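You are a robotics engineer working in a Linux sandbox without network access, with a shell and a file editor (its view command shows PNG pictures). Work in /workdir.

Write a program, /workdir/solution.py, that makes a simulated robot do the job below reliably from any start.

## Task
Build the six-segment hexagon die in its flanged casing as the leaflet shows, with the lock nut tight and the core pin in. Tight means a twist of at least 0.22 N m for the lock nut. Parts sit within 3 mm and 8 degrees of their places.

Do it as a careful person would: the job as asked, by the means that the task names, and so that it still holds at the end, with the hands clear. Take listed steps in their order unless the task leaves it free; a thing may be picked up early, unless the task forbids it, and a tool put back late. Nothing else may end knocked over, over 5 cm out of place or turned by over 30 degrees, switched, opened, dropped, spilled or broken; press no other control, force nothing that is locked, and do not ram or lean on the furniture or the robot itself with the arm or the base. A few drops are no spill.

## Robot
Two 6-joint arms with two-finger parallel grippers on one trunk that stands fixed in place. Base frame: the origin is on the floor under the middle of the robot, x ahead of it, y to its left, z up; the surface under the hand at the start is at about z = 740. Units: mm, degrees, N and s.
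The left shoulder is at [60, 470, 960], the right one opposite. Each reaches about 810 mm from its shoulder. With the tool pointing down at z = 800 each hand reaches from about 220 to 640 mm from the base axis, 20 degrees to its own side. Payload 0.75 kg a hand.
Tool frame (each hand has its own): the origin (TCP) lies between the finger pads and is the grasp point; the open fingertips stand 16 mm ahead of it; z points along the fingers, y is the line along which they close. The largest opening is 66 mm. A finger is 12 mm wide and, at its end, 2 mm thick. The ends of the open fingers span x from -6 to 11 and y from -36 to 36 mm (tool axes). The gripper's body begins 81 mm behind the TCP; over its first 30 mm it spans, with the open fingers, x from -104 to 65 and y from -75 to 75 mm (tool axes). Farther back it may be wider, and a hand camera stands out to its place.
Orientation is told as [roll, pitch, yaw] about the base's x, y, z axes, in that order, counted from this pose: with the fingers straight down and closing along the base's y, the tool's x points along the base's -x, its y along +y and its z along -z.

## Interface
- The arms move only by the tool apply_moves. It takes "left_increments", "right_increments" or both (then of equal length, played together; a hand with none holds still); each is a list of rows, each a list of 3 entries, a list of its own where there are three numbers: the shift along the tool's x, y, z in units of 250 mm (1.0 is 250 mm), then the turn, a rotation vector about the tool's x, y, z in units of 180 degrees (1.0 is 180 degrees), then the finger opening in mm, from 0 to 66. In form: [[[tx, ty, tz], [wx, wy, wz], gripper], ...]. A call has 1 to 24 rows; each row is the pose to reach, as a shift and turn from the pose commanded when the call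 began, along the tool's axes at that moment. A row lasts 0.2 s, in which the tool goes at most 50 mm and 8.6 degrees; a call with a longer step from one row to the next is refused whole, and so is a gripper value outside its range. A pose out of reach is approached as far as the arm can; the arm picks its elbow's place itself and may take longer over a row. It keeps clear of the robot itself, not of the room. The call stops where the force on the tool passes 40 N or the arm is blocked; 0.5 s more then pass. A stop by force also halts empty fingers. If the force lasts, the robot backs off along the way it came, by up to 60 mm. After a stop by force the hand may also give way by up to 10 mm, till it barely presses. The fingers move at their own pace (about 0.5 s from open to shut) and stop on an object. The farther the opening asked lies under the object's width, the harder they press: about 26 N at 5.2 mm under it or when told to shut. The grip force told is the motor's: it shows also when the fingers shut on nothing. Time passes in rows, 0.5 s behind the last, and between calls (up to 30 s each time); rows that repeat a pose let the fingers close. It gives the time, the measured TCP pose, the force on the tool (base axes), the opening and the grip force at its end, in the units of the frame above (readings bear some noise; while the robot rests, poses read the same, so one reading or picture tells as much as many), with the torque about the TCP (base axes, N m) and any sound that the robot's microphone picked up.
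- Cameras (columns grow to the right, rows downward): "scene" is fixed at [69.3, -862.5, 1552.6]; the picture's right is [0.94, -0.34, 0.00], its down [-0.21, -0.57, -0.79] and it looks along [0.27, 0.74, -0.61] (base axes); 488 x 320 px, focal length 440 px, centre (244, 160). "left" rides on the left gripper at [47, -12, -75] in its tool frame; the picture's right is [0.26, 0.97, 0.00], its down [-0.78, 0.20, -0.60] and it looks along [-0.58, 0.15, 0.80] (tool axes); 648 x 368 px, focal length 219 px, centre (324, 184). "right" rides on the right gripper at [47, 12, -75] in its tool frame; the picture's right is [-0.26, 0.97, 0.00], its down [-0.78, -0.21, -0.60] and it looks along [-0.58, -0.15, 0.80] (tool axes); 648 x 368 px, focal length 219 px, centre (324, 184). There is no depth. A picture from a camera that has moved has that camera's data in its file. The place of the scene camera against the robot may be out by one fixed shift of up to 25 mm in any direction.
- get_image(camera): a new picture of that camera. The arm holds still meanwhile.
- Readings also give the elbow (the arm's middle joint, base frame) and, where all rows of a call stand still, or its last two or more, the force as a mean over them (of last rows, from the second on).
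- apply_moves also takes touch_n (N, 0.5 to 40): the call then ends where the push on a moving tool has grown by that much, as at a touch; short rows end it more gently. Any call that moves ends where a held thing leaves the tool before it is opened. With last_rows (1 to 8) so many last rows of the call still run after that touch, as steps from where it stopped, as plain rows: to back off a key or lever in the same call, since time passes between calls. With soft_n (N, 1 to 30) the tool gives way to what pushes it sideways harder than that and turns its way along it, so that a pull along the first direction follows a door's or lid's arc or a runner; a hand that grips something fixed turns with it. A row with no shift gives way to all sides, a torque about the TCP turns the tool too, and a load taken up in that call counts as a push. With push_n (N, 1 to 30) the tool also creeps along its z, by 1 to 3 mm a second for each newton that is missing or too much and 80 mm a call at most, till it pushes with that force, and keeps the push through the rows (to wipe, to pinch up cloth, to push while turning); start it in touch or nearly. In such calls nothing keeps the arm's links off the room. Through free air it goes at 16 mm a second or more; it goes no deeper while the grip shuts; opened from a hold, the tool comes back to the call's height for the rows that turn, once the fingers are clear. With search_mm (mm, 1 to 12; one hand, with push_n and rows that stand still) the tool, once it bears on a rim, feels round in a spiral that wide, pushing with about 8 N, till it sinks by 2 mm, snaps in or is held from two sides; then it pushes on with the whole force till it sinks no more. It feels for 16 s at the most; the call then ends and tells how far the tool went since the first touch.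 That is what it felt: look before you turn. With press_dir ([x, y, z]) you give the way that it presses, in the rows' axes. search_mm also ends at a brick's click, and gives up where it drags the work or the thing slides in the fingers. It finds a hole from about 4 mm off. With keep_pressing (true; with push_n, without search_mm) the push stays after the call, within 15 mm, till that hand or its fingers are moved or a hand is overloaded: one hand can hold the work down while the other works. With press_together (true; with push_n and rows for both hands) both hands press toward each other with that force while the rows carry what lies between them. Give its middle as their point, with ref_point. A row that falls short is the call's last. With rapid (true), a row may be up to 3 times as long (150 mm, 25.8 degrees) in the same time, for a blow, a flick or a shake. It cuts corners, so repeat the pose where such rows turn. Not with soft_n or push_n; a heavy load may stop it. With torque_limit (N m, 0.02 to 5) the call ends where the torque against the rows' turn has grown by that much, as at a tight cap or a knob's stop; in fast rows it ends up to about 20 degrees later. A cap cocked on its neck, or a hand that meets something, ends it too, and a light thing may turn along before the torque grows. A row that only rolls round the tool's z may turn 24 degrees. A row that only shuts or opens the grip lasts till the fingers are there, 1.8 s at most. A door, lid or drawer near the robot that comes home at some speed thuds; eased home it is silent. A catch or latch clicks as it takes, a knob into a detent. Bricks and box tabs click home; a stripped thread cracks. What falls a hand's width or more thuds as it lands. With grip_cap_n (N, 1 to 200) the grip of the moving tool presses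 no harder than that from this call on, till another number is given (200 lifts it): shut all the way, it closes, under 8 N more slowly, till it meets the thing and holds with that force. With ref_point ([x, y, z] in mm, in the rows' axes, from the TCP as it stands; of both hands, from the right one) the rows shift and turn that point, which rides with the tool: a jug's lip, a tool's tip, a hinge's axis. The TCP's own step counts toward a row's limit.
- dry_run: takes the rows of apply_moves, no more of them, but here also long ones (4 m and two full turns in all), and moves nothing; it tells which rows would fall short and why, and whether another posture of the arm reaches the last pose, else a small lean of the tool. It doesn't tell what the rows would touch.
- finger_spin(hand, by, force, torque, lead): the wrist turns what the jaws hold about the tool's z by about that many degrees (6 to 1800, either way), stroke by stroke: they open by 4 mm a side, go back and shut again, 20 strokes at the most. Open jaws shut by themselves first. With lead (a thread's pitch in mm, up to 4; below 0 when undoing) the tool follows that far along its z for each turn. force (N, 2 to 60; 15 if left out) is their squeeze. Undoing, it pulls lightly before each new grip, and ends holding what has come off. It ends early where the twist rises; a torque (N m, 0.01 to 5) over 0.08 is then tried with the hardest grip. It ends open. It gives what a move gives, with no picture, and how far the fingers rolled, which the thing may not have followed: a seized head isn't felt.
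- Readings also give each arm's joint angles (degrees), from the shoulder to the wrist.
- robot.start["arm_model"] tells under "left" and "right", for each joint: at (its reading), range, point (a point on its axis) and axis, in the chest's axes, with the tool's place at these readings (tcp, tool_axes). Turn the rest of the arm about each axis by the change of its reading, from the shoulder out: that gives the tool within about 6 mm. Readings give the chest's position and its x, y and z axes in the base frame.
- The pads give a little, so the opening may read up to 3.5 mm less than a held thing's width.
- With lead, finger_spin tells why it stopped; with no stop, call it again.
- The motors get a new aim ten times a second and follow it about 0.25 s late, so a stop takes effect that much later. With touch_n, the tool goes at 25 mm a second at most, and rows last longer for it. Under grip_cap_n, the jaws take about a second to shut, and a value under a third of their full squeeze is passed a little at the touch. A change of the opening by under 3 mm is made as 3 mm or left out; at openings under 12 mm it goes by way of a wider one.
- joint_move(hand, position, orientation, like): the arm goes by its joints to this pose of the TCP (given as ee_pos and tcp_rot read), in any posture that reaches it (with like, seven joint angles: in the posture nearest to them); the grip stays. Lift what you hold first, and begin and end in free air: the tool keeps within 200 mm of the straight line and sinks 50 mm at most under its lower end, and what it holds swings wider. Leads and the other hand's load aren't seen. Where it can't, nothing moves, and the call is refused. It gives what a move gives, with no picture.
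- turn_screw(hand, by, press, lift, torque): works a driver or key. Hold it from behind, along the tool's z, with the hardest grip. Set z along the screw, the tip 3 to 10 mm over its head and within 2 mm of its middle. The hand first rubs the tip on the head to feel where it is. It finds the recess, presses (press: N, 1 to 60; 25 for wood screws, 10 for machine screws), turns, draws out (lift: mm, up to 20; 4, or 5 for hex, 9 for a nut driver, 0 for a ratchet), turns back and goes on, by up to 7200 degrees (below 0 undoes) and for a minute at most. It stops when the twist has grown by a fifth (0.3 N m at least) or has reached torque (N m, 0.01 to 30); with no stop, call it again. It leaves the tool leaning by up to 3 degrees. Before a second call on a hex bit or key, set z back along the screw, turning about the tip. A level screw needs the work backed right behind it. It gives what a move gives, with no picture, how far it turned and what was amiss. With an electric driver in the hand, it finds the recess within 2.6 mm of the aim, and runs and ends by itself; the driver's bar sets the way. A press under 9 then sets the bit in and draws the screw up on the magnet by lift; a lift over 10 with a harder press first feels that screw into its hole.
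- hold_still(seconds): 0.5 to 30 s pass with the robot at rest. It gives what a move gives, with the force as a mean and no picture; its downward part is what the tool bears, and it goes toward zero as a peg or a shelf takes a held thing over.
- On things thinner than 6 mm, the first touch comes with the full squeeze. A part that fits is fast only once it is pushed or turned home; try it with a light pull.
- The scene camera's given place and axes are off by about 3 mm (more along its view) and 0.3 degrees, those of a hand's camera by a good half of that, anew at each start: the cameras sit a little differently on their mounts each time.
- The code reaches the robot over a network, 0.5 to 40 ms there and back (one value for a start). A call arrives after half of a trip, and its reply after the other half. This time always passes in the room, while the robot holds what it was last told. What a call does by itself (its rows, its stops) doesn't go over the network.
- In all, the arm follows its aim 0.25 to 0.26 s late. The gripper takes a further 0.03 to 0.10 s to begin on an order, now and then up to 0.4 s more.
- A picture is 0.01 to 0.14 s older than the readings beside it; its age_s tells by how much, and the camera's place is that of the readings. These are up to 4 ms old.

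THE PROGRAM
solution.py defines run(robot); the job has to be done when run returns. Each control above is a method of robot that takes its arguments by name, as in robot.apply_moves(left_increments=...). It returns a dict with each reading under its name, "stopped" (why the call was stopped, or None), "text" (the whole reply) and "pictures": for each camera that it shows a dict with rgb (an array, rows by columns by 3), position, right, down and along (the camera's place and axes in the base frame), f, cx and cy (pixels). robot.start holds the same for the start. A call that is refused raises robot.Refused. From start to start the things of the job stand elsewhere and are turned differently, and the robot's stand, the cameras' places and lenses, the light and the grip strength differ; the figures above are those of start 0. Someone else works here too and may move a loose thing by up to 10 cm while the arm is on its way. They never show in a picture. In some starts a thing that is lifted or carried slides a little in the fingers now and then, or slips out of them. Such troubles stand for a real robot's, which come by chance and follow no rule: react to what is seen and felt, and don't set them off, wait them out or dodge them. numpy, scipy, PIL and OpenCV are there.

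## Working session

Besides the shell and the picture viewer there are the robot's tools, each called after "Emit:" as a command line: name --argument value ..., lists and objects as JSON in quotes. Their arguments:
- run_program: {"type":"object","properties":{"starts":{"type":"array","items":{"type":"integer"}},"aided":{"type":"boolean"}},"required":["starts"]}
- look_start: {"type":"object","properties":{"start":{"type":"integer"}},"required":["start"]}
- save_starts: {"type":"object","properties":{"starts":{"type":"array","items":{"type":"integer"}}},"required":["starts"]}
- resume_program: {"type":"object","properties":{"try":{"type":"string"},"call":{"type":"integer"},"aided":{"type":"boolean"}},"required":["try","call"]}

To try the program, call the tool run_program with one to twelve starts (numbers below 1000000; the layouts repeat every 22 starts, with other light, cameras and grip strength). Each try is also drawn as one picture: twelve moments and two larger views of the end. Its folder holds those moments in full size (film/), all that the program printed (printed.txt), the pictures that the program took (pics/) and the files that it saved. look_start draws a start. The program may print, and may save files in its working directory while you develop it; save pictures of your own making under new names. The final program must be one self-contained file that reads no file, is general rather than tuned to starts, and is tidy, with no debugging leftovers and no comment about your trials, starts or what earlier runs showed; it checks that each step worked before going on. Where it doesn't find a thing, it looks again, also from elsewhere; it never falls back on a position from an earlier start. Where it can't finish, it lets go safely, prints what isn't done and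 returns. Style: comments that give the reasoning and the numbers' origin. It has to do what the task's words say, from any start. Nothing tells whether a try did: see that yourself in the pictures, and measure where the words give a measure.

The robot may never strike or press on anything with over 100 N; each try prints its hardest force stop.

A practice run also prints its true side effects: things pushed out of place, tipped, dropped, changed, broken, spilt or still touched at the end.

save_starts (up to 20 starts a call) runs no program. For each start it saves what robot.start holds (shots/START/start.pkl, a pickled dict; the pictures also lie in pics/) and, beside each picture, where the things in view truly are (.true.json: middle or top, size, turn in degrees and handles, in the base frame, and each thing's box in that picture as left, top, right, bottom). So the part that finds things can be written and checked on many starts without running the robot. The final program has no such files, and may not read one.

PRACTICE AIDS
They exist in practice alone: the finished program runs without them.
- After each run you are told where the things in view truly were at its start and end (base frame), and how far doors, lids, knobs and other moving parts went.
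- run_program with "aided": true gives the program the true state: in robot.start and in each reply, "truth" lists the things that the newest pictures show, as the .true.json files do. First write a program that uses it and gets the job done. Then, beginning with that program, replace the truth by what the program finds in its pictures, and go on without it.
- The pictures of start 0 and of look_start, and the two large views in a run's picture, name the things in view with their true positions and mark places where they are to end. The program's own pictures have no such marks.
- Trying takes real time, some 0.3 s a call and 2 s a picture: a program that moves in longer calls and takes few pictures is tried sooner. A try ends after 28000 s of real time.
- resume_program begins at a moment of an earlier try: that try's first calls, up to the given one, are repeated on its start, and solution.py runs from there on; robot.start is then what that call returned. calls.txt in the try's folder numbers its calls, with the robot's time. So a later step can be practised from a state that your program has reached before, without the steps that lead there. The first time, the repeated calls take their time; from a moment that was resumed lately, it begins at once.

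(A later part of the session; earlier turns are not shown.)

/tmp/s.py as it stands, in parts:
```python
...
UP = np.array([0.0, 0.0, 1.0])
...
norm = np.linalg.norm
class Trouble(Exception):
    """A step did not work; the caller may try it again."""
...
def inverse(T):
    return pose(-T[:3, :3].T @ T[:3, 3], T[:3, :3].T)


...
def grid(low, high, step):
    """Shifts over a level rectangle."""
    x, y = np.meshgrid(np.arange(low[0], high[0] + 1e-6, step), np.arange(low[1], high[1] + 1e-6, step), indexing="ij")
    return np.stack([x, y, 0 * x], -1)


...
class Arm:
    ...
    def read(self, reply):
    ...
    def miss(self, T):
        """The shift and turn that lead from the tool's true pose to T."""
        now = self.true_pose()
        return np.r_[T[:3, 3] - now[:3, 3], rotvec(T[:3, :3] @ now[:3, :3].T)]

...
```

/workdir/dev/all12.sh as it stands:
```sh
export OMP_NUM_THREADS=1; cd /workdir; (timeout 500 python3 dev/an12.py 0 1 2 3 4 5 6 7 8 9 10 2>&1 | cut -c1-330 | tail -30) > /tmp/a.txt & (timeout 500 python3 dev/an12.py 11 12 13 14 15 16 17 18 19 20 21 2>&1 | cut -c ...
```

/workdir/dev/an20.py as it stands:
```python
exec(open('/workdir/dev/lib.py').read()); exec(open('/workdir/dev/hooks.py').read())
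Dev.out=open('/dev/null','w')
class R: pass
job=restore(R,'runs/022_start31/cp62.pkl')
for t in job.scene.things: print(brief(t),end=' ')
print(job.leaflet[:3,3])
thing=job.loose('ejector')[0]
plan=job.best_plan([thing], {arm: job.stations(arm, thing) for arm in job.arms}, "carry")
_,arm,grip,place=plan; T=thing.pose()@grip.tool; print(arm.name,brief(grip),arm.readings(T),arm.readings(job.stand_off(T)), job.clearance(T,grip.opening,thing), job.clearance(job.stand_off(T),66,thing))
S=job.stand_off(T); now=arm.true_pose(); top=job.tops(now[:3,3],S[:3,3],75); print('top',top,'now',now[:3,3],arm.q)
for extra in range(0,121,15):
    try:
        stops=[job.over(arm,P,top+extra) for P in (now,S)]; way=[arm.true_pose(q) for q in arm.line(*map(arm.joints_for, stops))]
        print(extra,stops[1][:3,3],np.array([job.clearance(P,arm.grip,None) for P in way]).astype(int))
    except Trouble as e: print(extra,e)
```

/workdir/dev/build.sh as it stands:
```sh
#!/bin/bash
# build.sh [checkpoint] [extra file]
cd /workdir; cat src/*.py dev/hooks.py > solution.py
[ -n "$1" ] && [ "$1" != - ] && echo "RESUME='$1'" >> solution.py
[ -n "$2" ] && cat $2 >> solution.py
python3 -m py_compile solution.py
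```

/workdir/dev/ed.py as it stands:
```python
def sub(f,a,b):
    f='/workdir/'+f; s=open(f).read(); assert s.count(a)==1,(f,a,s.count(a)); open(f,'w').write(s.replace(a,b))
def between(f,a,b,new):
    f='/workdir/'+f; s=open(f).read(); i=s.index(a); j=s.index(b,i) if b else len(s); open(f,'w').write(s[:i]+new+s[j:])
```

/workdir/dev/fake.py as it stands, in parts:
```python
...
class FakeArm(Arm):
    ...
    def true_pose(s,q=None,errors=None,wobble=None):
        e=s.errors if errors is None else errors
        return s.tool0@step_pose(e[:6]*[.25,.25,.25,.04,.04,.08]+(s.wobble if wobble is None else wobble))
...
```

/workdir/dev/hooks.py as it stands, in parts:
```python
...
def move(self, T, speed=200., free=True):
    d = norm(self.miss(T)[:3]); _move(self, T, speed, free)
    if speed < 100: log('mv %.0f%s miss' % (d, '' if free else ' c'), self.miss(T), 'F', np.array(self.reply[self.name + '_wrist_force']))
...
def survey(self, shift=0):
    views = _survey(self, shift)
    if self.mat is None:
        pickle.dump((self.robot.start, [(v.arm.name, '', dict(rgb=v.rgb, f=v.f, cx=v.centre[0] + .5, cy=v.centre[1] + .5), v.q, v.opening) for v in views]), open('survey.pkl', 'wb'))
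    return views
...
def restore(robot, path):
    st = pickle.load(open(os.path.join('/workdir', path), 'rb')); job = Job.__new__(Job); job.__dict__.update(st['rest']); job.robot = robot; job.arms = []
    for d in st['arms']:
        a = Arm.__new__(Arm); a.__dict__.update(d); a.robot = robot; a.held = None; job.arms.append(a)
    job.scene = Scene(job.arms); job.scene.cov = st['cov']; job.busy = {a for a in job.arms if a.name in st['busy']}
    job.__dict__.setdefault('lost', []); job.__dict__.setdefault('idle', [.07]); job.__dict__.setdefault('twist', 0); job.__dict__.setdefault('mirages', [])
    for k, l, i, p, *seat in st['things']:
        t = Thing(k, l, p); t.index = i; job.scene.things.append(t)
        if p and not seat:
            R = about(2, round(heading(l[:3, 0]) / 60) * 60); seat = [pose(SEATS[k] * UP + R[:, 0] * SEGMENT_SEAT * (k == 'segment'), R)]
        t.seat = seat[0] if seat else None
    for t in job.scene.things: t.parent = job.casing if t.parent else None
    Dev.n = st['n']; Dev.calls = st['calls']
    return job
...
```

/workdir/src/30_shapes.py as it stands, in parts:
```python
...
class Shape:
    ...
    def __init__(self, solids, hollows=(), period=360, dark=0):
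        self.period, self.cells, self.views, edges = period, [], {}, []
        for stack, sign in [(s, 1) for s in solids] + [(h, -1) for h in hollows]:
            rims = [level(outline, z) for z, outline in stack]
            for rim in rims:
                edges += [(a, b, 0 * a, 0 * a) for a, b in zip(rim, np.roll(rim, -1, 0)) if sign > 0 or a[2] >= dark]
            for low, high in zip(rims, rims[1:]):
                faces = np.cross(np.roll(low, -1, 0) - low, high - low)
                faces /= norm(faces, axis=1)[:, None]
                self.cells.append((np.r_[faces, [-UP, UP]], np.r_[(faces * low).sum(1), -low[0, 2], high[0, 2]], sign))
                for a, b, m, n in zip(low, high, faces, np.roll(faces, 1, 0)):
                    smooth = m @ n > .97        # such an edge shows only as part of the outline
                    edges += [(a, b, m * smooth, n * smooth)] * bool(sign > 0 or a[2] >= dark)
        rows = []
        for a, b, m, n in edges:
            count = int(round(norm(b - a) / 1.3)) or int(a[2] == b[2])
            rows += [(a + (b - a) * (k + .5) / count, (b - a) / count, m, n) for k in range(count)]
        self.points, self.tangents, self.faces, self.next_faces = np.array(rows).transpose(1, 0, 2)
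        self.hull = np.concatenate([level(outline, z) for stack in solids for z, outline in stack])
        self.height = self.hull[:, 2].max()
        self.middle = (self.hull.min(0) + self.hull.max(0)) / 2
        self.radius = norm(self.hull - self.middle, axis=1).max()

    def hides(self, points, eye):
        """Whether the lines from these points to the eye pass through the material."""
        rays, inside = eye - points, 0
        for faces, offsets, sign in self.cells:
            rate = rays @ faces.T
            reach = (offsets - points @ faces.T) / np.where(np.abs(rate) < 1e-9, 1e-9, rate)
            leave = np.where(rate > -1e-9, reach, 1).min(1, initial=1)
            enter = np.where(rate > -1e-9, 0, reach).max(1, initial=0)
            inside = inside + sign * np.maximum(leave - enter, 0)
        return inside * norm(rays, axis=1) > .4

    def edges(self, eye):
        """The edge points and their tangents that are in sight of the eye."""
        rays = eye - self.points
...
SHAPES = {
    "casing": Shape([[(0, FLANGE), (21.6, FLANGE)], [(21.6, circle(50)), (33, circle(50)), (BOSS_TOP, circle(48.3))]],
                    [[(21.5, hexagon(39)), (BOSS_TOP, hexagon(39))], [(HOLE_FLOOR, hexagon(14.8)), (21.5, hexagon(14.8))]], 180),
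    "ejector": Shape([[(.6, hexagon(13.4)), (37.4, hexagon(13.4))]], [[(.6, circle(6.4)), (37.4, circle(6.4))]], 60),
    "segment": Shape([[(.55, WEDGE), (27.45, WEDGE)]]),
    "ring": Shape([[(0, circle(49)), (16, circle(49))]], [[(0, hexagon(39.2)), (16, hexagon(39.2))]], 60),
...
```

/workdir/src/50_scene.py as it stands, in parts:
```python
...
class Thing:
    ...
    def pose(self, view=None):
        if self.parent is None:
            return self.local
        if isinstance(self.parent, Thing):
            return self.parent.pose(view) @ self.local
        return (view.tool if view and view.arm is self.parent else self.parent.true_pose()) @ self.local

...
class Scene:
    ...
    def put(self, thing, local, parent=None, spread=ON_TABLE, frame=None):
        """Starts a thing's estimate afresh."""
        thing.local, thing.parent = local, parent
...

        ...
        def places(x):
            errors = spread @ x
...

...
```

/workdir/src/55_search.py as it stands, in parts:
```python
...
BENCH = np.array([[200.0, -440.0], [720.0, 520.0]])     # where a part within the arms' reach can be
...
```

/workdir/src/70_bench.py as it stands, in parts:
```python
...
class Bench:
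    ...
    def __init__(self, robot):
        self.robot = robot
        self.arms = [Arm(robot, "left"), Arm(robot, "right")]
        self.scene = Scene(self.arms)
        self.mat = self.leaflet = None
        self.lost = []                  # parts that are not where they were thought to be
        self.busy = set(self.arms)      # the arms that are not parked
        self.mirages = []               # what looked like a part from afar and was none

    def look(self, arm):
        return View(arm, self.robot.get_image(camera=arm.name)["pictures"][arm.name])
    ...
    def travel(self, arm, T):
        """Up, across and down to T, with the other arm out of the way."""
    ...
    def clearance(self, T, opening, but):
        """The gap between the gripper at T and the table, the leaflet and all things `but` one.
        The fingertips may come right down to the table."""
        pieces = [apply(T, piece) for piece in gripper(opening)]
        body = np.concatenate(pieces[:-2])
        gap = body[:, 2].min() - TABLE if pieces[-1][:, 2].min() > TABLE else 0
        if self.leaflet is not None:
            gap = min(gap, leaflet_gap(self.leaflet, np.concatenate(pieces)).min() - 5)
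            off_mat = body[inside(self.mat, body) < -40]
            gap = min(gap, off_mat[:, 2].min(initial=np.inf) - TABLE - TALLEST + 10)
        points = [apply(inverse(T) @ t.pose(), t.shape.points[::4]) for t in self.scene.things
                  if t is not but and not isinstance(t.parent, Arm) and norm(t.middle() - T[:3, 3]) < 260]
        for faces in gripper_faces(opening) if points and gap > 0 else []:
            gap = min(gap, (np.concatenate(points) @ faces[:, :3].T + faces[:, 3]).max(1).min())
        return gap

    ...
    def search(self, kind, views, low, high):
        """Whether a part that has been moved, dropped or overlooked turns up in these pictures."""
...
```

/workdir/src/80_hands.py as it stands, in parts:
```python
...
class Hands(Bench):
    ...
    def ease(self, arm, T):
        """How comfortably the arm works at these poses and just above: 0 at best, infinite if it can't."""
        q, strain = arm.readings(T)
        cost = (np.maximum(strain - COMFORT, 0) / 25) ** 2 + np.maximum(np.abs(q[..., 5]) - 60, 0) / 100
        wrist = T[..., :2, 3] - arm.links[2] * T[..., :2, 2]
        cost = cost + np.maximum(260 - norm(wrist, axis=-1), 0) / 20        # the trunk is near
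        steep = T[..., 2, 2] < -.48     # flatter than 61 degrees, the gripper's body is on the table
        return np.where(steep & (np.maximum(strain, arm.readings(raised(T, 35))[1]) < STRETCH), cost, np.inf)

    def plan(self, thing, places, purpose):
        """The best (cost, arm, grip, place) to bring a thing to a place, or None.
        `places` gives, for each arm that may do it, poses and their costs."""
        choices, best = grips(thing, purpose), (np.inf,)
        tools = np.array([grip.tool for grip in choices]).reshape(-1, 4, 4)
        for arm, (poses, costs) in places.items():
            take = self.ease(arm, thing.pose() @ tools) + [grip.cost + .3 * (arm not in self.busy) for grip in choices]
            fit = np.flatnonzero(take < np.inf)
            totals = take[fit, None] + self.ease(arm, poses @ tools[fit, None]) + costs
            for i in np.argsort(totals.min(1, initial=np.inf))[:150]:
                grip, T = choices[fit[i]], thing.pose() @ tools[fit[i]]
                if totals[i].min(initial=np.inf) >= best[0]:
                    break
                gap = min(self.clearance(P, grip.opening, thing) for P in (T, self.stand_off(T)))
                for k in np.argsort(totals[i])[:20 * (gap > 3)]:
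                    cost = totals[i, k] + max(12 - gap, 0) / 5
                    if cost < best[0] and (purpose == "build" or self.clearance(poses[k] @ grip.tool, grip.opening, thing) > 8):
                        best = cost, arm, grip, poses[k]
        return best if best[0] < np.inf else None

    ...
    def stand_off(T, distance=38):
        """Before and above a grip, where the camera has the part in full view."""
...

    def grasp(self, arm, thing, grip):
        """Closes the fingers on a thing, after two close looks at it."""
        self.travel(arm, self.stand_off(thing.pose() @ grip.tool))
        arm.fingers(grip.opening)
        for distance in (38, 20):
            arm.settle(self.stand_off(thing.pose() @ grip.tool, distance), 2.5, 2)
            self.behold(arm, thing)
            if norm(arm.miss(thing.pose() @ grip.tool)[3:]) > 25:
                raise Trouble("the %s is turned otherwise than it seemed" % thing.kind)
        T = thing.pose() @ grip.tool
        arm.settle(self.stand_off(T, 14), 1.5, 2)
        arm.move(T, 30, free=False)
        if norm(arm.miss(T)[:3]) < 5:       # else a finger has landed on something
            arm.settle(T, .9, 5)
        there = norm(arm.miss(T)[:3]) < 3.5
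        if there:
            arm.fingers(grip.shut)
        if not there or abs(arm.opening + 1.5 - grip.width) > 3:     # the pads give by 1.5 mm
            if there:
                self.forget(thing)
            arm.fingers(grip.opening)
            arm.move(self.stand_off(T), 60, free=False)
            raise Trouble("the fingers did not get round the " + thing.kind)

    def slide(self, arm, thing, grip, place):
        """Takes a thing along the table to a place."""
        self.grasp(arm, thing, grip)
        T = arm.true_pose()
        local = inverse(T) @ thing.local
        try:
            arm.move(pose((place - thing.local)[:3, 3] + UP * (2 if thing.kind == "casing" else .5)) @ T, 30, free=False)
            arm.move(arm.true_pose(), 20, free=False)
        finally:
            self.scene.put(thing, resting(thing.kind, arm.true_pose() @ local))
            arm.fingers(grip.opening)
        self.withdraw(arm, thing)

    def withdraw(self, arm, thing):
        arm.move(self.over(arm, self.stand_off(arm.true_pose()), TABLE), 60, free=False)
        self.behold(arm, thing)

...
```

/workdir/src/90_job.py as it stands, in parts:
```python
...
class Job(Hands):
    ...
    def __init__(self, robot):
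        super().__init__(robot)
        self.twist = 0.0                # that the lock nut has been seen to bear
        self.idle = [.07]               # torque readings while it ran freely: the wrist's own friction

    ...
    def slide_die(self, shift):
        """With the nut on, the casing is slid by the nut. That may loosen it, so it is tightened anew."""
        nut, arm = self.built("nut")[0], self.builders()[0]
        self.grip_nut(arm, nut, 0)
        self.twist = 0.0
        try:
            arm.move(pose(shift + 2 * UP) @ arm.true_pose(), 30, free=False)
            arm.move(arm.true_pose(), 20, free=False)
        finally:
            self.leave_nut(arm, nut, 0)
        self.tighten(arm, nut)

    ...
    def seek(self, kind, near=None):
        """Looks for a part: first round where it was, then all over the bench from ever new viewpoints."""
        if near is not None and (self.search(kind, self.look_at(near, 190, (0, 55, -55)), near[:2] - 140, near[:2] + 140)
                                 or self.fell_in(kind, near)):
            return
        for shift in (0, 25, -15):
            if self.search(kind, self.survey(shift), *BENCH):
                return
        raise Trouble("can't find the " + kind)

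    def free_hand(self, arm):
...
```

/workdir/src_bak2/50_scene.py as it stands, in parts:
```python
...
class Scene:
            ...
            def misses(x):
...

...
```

```bash
cd /workdir && python3 - <<'E'
exec(open('/workdir/dev/ed.py').read())
sub('src/30_shapes.py','''        self.radius = norm(self.hull - self.middle, axis=1).max()

''','''        self.radius = norm(self.hull - self.middle, axis=1).max()
        spots = grid(self.hull.min(0) + 2, self.hull.max(0), 4).reshape(-1, 3)
        tops = spots + np.outer(self.relief(spots), UP)
        self.skin = np.r_[self.points[::4], tops[tops[:, 2] > 0]]       # where a finger could land

    def relief(self, spots):
        """The height of the material over these points of the foot's plane."""
        heights = np.arange(.25, self.height, .5)
        filled = 0
        for faces, offsets, sign in self.cells:
            within = (spots[..., :2] @ faces[:-2, :2].T <= offsets[:-2] - faces[:-2, 2] * offsets[-1]).all(-1)
            filled = filled + sign * within[..., None] * ((heights > -offsets[-2]) & (heights < offsets[-1]))
        return ((filled > 0) * (heights + .25)).max(-1)

''')
sub('src/70_bench.py','t.shape.points[::4]) for t in self.scene.things','t.shape.skin) for t in self.scene.things')
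sub('src/70_bench.py','''        self.mirages = []               # what looked like a part from afar and was none
''','''        self.mirages = []               # what looked like a part from afar and was none
        self.misses = []                # the tool's poses in grips that failed
''')
sub('src/80_hands.py','''        wrist = T[..., :2, 3]''','''        cost = cost + np.maximum(24 - q[..., 4], 0) / 6     # a straight wrist has to swing far for a small move
        wrist = T[..., :2, 3]''')
sub('src/80_hands.py','''        for arm, (poses, costs) in places.items():
            take = self.ease(arm, thing.pose() @ tools) + [grip.cost + .3 * (arm not in self.busy) for grip in choices]
''','''        takes = thing.pose() @ tools
        tried = sum(4 * (norm((takes - T) * [30, 30, 30, 1], axis=(1, 2)) < 15) for T in self.misses)
        for arm, (poses, costs) in places.items():
            take = np.maximum(self.ease(arm, takes), self.ease(arm, self.stand_off(takes))) + tried
            take += [grip.cost + .3 * (arm not in self.busy) for grip in choices]
''')
sub('src/80_hands.py','''grip, T = choices[fit[i]], thing.pose() @ tools[fit[i]]''','''grip, T = choices[fit[i]], takes[fit[i]]''')
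sub('src/80_hands.py','''        self.travel(arm, self.stand_off(thing.pose() @ grip.tool))
''','''        self.misses.append(thing.pose() @ grip.tool)        # until it has worked
        self.travel(arm, self.stand_off(thing.pose() @ grip.tool))
''')
between('src/80_hands.py','''            raise Trouble("the fingers did not get round the " + thing.kind)
''','''        finally:
            self.scene.put(thing, resting''','''            raise Trouble("the fingers did not get round the " + thing.kind)
        self.misses.pop()

    @staticmethod
    def haul(arm, shift):
        """Drags what the hand holds. The soft arm trails its aim, so the aim goes on by as much, then eases off."""
        goal = pose(shift) @ arm.true_pose()
        arm.move(goal, 30, free=False)
        arm.move(pose(arm.miss(goal)[:3] * [1, 1, 0]) @ goal, 30, free=False)
        arm.move(arm.true_pose(), 20, free=False)

    def slide(self, arm, thing, grip, place):
        """Takes a thing along the table to a place."""
        self.grasp(arm, thing, grip)
        local = inverse(arm.true_pose()) @ thing.local
        try:
            self.haul(arm, (place - thing.local)[:3, 3] + UP * (2 if thing.kind == "casing" else .5))
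''')
sub('src/90_job.py','''            arm.move(pose(shift + 2 * UP) @ arm.true_pose(), 30, free=False)
            arm.move(arm.true_pose(), 20, free=False)
''','''            self.haul(arm, shift + 2 * UP)
''')
sub('dev/hooks.py',"job.__dict__.setdefault('lost', []);","job.__dict__.setdefault('lost', []); job.__dict__.setdefault('misses', []);")
E
cat > /tmp/t.py <<'E'
import time; t0=time.time()
exec(open('/workdir/dev/lib.py').read())
print(time.time()-t0,{k:(len(s.skin),len(s.points[::4])) for k,s in SHAPES.items()})
print(SHAPES['casing'].relief(np.c_[np.arange(0,50,3.),np.zeros(17)]), SHAPES['nut'].relief(np.c_[np.arange(0,32,3.),np.zeros(11)]), SHAPES['pin'].relief(np.c_[np.arange(0,8,2.),np.zeros(4)]))
E
OMP_NUM_THREADS=1 python3 /tmp/t.py;  OMP_NUM_THREADS=1 python3 dev/an20.py 2>&1 | cut -c1-250 | sed -n 2,3p; sed 's/022_start31\/cp62/022_start27\/cp74/' dev/an20.py > /tmp/an21.py; OMP_NUM_THREADS=1 python3 /tmp/an21.py 2>&1 | cut -c1-250 | sed -n 2,3p; bash dev/all12.sh
```

```text
0.5555062294006348 {'casing': (875, 556), 'ejector': (427, 420), 'segment': (54, 43), 'ring': (295, 261), 'nut': (492, 360), 'pin': (669, 660), 'block': (488, 138)}
[  8.00   8.00   8.00  21.50  21.50  21.50  21.50  34.00  34.00  21.50  21.50  21.50  21.50  21.50  21.50  21.50   0.00] [  0.00   0.00   0.00   0.00   0.00  30.00  30.00  30.00  30.00  30.00   0.00] [ 66.00  66.00  66.00  66.00]
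left grip(lean 50 w 14) (array([-35.3,  67.8,  44.5, -22.1,  20.7,  27.8]), array( 580.6)) (array([-35.0,  58.6,  58.0, -29.2,  17.0,  35.3]), array( 556.3)) 19.29115963626508 37.651356892779205
top 777.410728260471 now [ 567.8   85.2  810.1] [ -34.4   46.7   85.0 -126.6   12.2  133.8]
right grip(lean 55 w 14) (array([ 44.4,  64.4,  54.0, -67.7,  27.2, -99.8]), array( 564.5)) (array([ 45.7,  56.6,  65.0, -74.0,  27.2, -92.0]), array( 540.9)) 4.506978951477835 25.995801432340457
top 812.0384862138213 now [ 261.4 -429.0 1002.6] [ 13.8 -27.7 128.4  -1.2  80.1  11.3]
0 13 1s l:eje20>(276,-32) r:eje0 r:seg0 r:seg0 r:SLIDEcas0>(300,-10) l:seg0 l:seg0 l:seg10 l:seg30>(444,88) l:seg0 l:rin0 r:nut0 r:pin10
1 12 1s r:eje0 r:seg0 r:SLIDEcas0>(300,-10) l:seg0 l:seg0 l:seg0 l:seg0 r:seg30>(552,-296) r:seg0 r:rin0 l:nut0 r:pin0
2 12 1s l:SLIDEcas15>(480,120) r:eje0>(336,4) l:eje0 l:seg0 l:seg0 l:seg0 l:seg0 l:SLIDEcas0>(320,0) r:seg10 r:rin10 r:nut0 r:pin30
3 12 1s l:SLIDEcas0>(290,30) r:eje0 l:seg0 l:seg0 l:seg0 l:seg0 l:seg5 l:seg20>(540,220) l:seg0 r:rin0 l:nut0 r:pin20
4 13 1s l:eje0 l:seg0 l:seg10 l:seg10 l:SLIDEcas0>(300,10) r:seg5 r:seg15>(444,-92) r:seg0 l:seg25>(456,100) l:seg0 l:rin0 r:nut0 r:pin35
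5 14 1s l:SLIDEcas5>(510,180) r:eje55>(324,4) l:eje0 l:seg0 l:seg0 l:seg0 l:seg0 l:seg0 l:seg10 l:SLIDEcas0>(320,0) r:rin30>(456,-104) r:rin0 r:nut0 r:pin30
6 15 2s l:SLIDEcas25>(460,110) r:eje0>(285,23 L180) r:eje30>(300,52) l:eje0 l:seg0 l:seg0 l:seg10 l:seg10 l:SLIDEcas0>(320,0) r:seg0 l:seg45>(468,112) l:seg0 r:rin0 r:nut0 r:pin5
7 15 1s r:eje20 r:seg0 r:SLIDEcas0>(290,-30) l:seg0 r:seg35>(480,-128) r:seg0 l:seg25>(468,112) l:seg0 r:seg25>(492,-140) r:seg0 l:seg40>(528,196) l:seg0 l:rin5 r:nut0 r:pin0
8 13 2s l:SLIDEcas15>(480,140) r:eje0>(276,40) l:eje0 l:seg0 l:seg0 l:seg0 l:seg0 l:seg5 l:SLIDEcas0>(320,0) r:seg5 l:rin5 r:nut0 r:pin10
9 13 1s l:eje60>(528,196) l:eje0 l:seg0 l:seg0 l:seg0 l:seg10 l:SLIDEcas0>(300,10) r:seg0 r:seg0 r:rin0 r:nut20>(456,-104) r:nut0 r:pin15
10 14 1s l:SLIDEcas0>(320,0) r:eje40>(480,-128) r:eje0 l:seg0 l:seg0 l:seg5 l:seg5 r:seg35>(480,-128) r:seg0 l:seg25>(528,196) l:seg0 l:rin0 r:nut0 r:pin45
11 12 1s l:eje0 l:seg0 l:seg0 l:seg0 l:seg10 l:SLIDEcas0>(320,0) r:seg0 r:seg20>(540,-224) r:seg0 r:rin0 r:nut0 r:pin5
12 15 1s l:SLIDEcas5>(450,100) l:SLIDEcas0>(300,10) r:eje0 r:seg0 l:seg0 r:seg5 r:seg20>(456,-104) r:seg0 r:seg35>(480,-128) r:seg0 r:seg30>(492,-140) r:seg0 r:rin0 r:nut0 r:pin0
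13 12 1s r:eje10 r:seg0 r:seg0 r:seg0 r:seg10 r:SLIDEcas0>(320,0) l:seg0 l:seg0 r:rin0 r:nut20>(480,-128) r:nut0 r:pin0
14 12 1s r:SLIDEcas0>(340,0) l:eje20 l:seg0 l:seg0 l:seg0 l:seg0 l:seg10 l:seg25>(468,112) l:seg0 l:rin0 r:nut0 r:pin30
15 12 1s r:eje0>(312,16) l:eje0 l:seg0 l:seg0 l:seg0 l:seg0 l:seg0 l:seg10 l:rin0 l:SLIDEcas0>(300,10) r:nut0 r:pin20
16 13 1s l:eje20 l:seg0 l:seg0 l:seg0 l:seg0 l:SLIDEcas0>(300,10) r:seg0 l:seg20>(552,244) l:seg0 r:rin0 l:nut35>(468,112) l:nut0 r:pin5
17 15 2s l:SLIDEcas5>(530,210) r:eje25>(288,-20) l:eje0 l:seg0 l:seg0 l:seg0 l:seg0 r:seg10>(336,4) l:seg0 r:seg0>(312,-8) l:seg0 l:rin0 l:nut20>(456,100) l:nut0 l:pin40
18 13 1s l:eje15 l:seg0 l:seg0 l:seg0 l:seg0 l:seg0 l:seg0 l:rin25>(480,124) l:rin0 l:SLIDEcas0>(300,10) l:nut10>(420,64) l:nut0 r:pin0
19 14 1s r:eje5 r:seg10 r:SLIDEcas0>(320,0) l:seg0 l:seg5 l:seg25>(420,64) l:seg0 l:seg25>(468,112) l:seg0 r:seg20>(504,-320) r:seg0 l:rin0 r:nut0 r:pin0
20 12 1s r:eje0 r:seg0 r:seg0 r:seg0 r:seg5 r:SLIDEcas0>(300,-10) l:seg0 l:seg0 l:rin0 l:nut30>(432,76) l:nut0 r:pin5
21 16 3s r:eje0 l:seg0>(276,-20) r:seg0 l:seg15>(288,-44) r:seg0 l:seg0>(276,-20) r:seg0 l:seg0>(276,-20) r:seg0 l:seg0>(276,-20) r:seg0 l:seg0>(276,-20) r:seg0 r:rin0 r:nut0 r:pin10
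```

```bash
cd /workdir && python3 - <<'E'
exec(open('/workdir/dev/ed.py').read())
sub('src/90_job.py','''        for shift in (0, 25, -15):
            if self.search(kind, self.survey(shift), *BENCH):
                return
        raise Trouble("can't find the " + kind)
''','''        self.surveys += 1
        if not self.search(kind, self.survey((0, 25, -15, 12)[self.surveys % 4]), *BENCH):
            raise Trouble("can't find the " + kind)
''')
sub('src/90_job.py','''        self.twist = 0.0                # that''','''        self.surveys = 0
        self.twist = 0.0                # that''')
sub('dev/hooks.py',"job.__dict__.setdefault('lost', []);","job.__dict__.setdefault('lost', []); job.__dict__.setdefault('surveys', 0);")
E
dev/build.sh -
```

```text
(no output)
```

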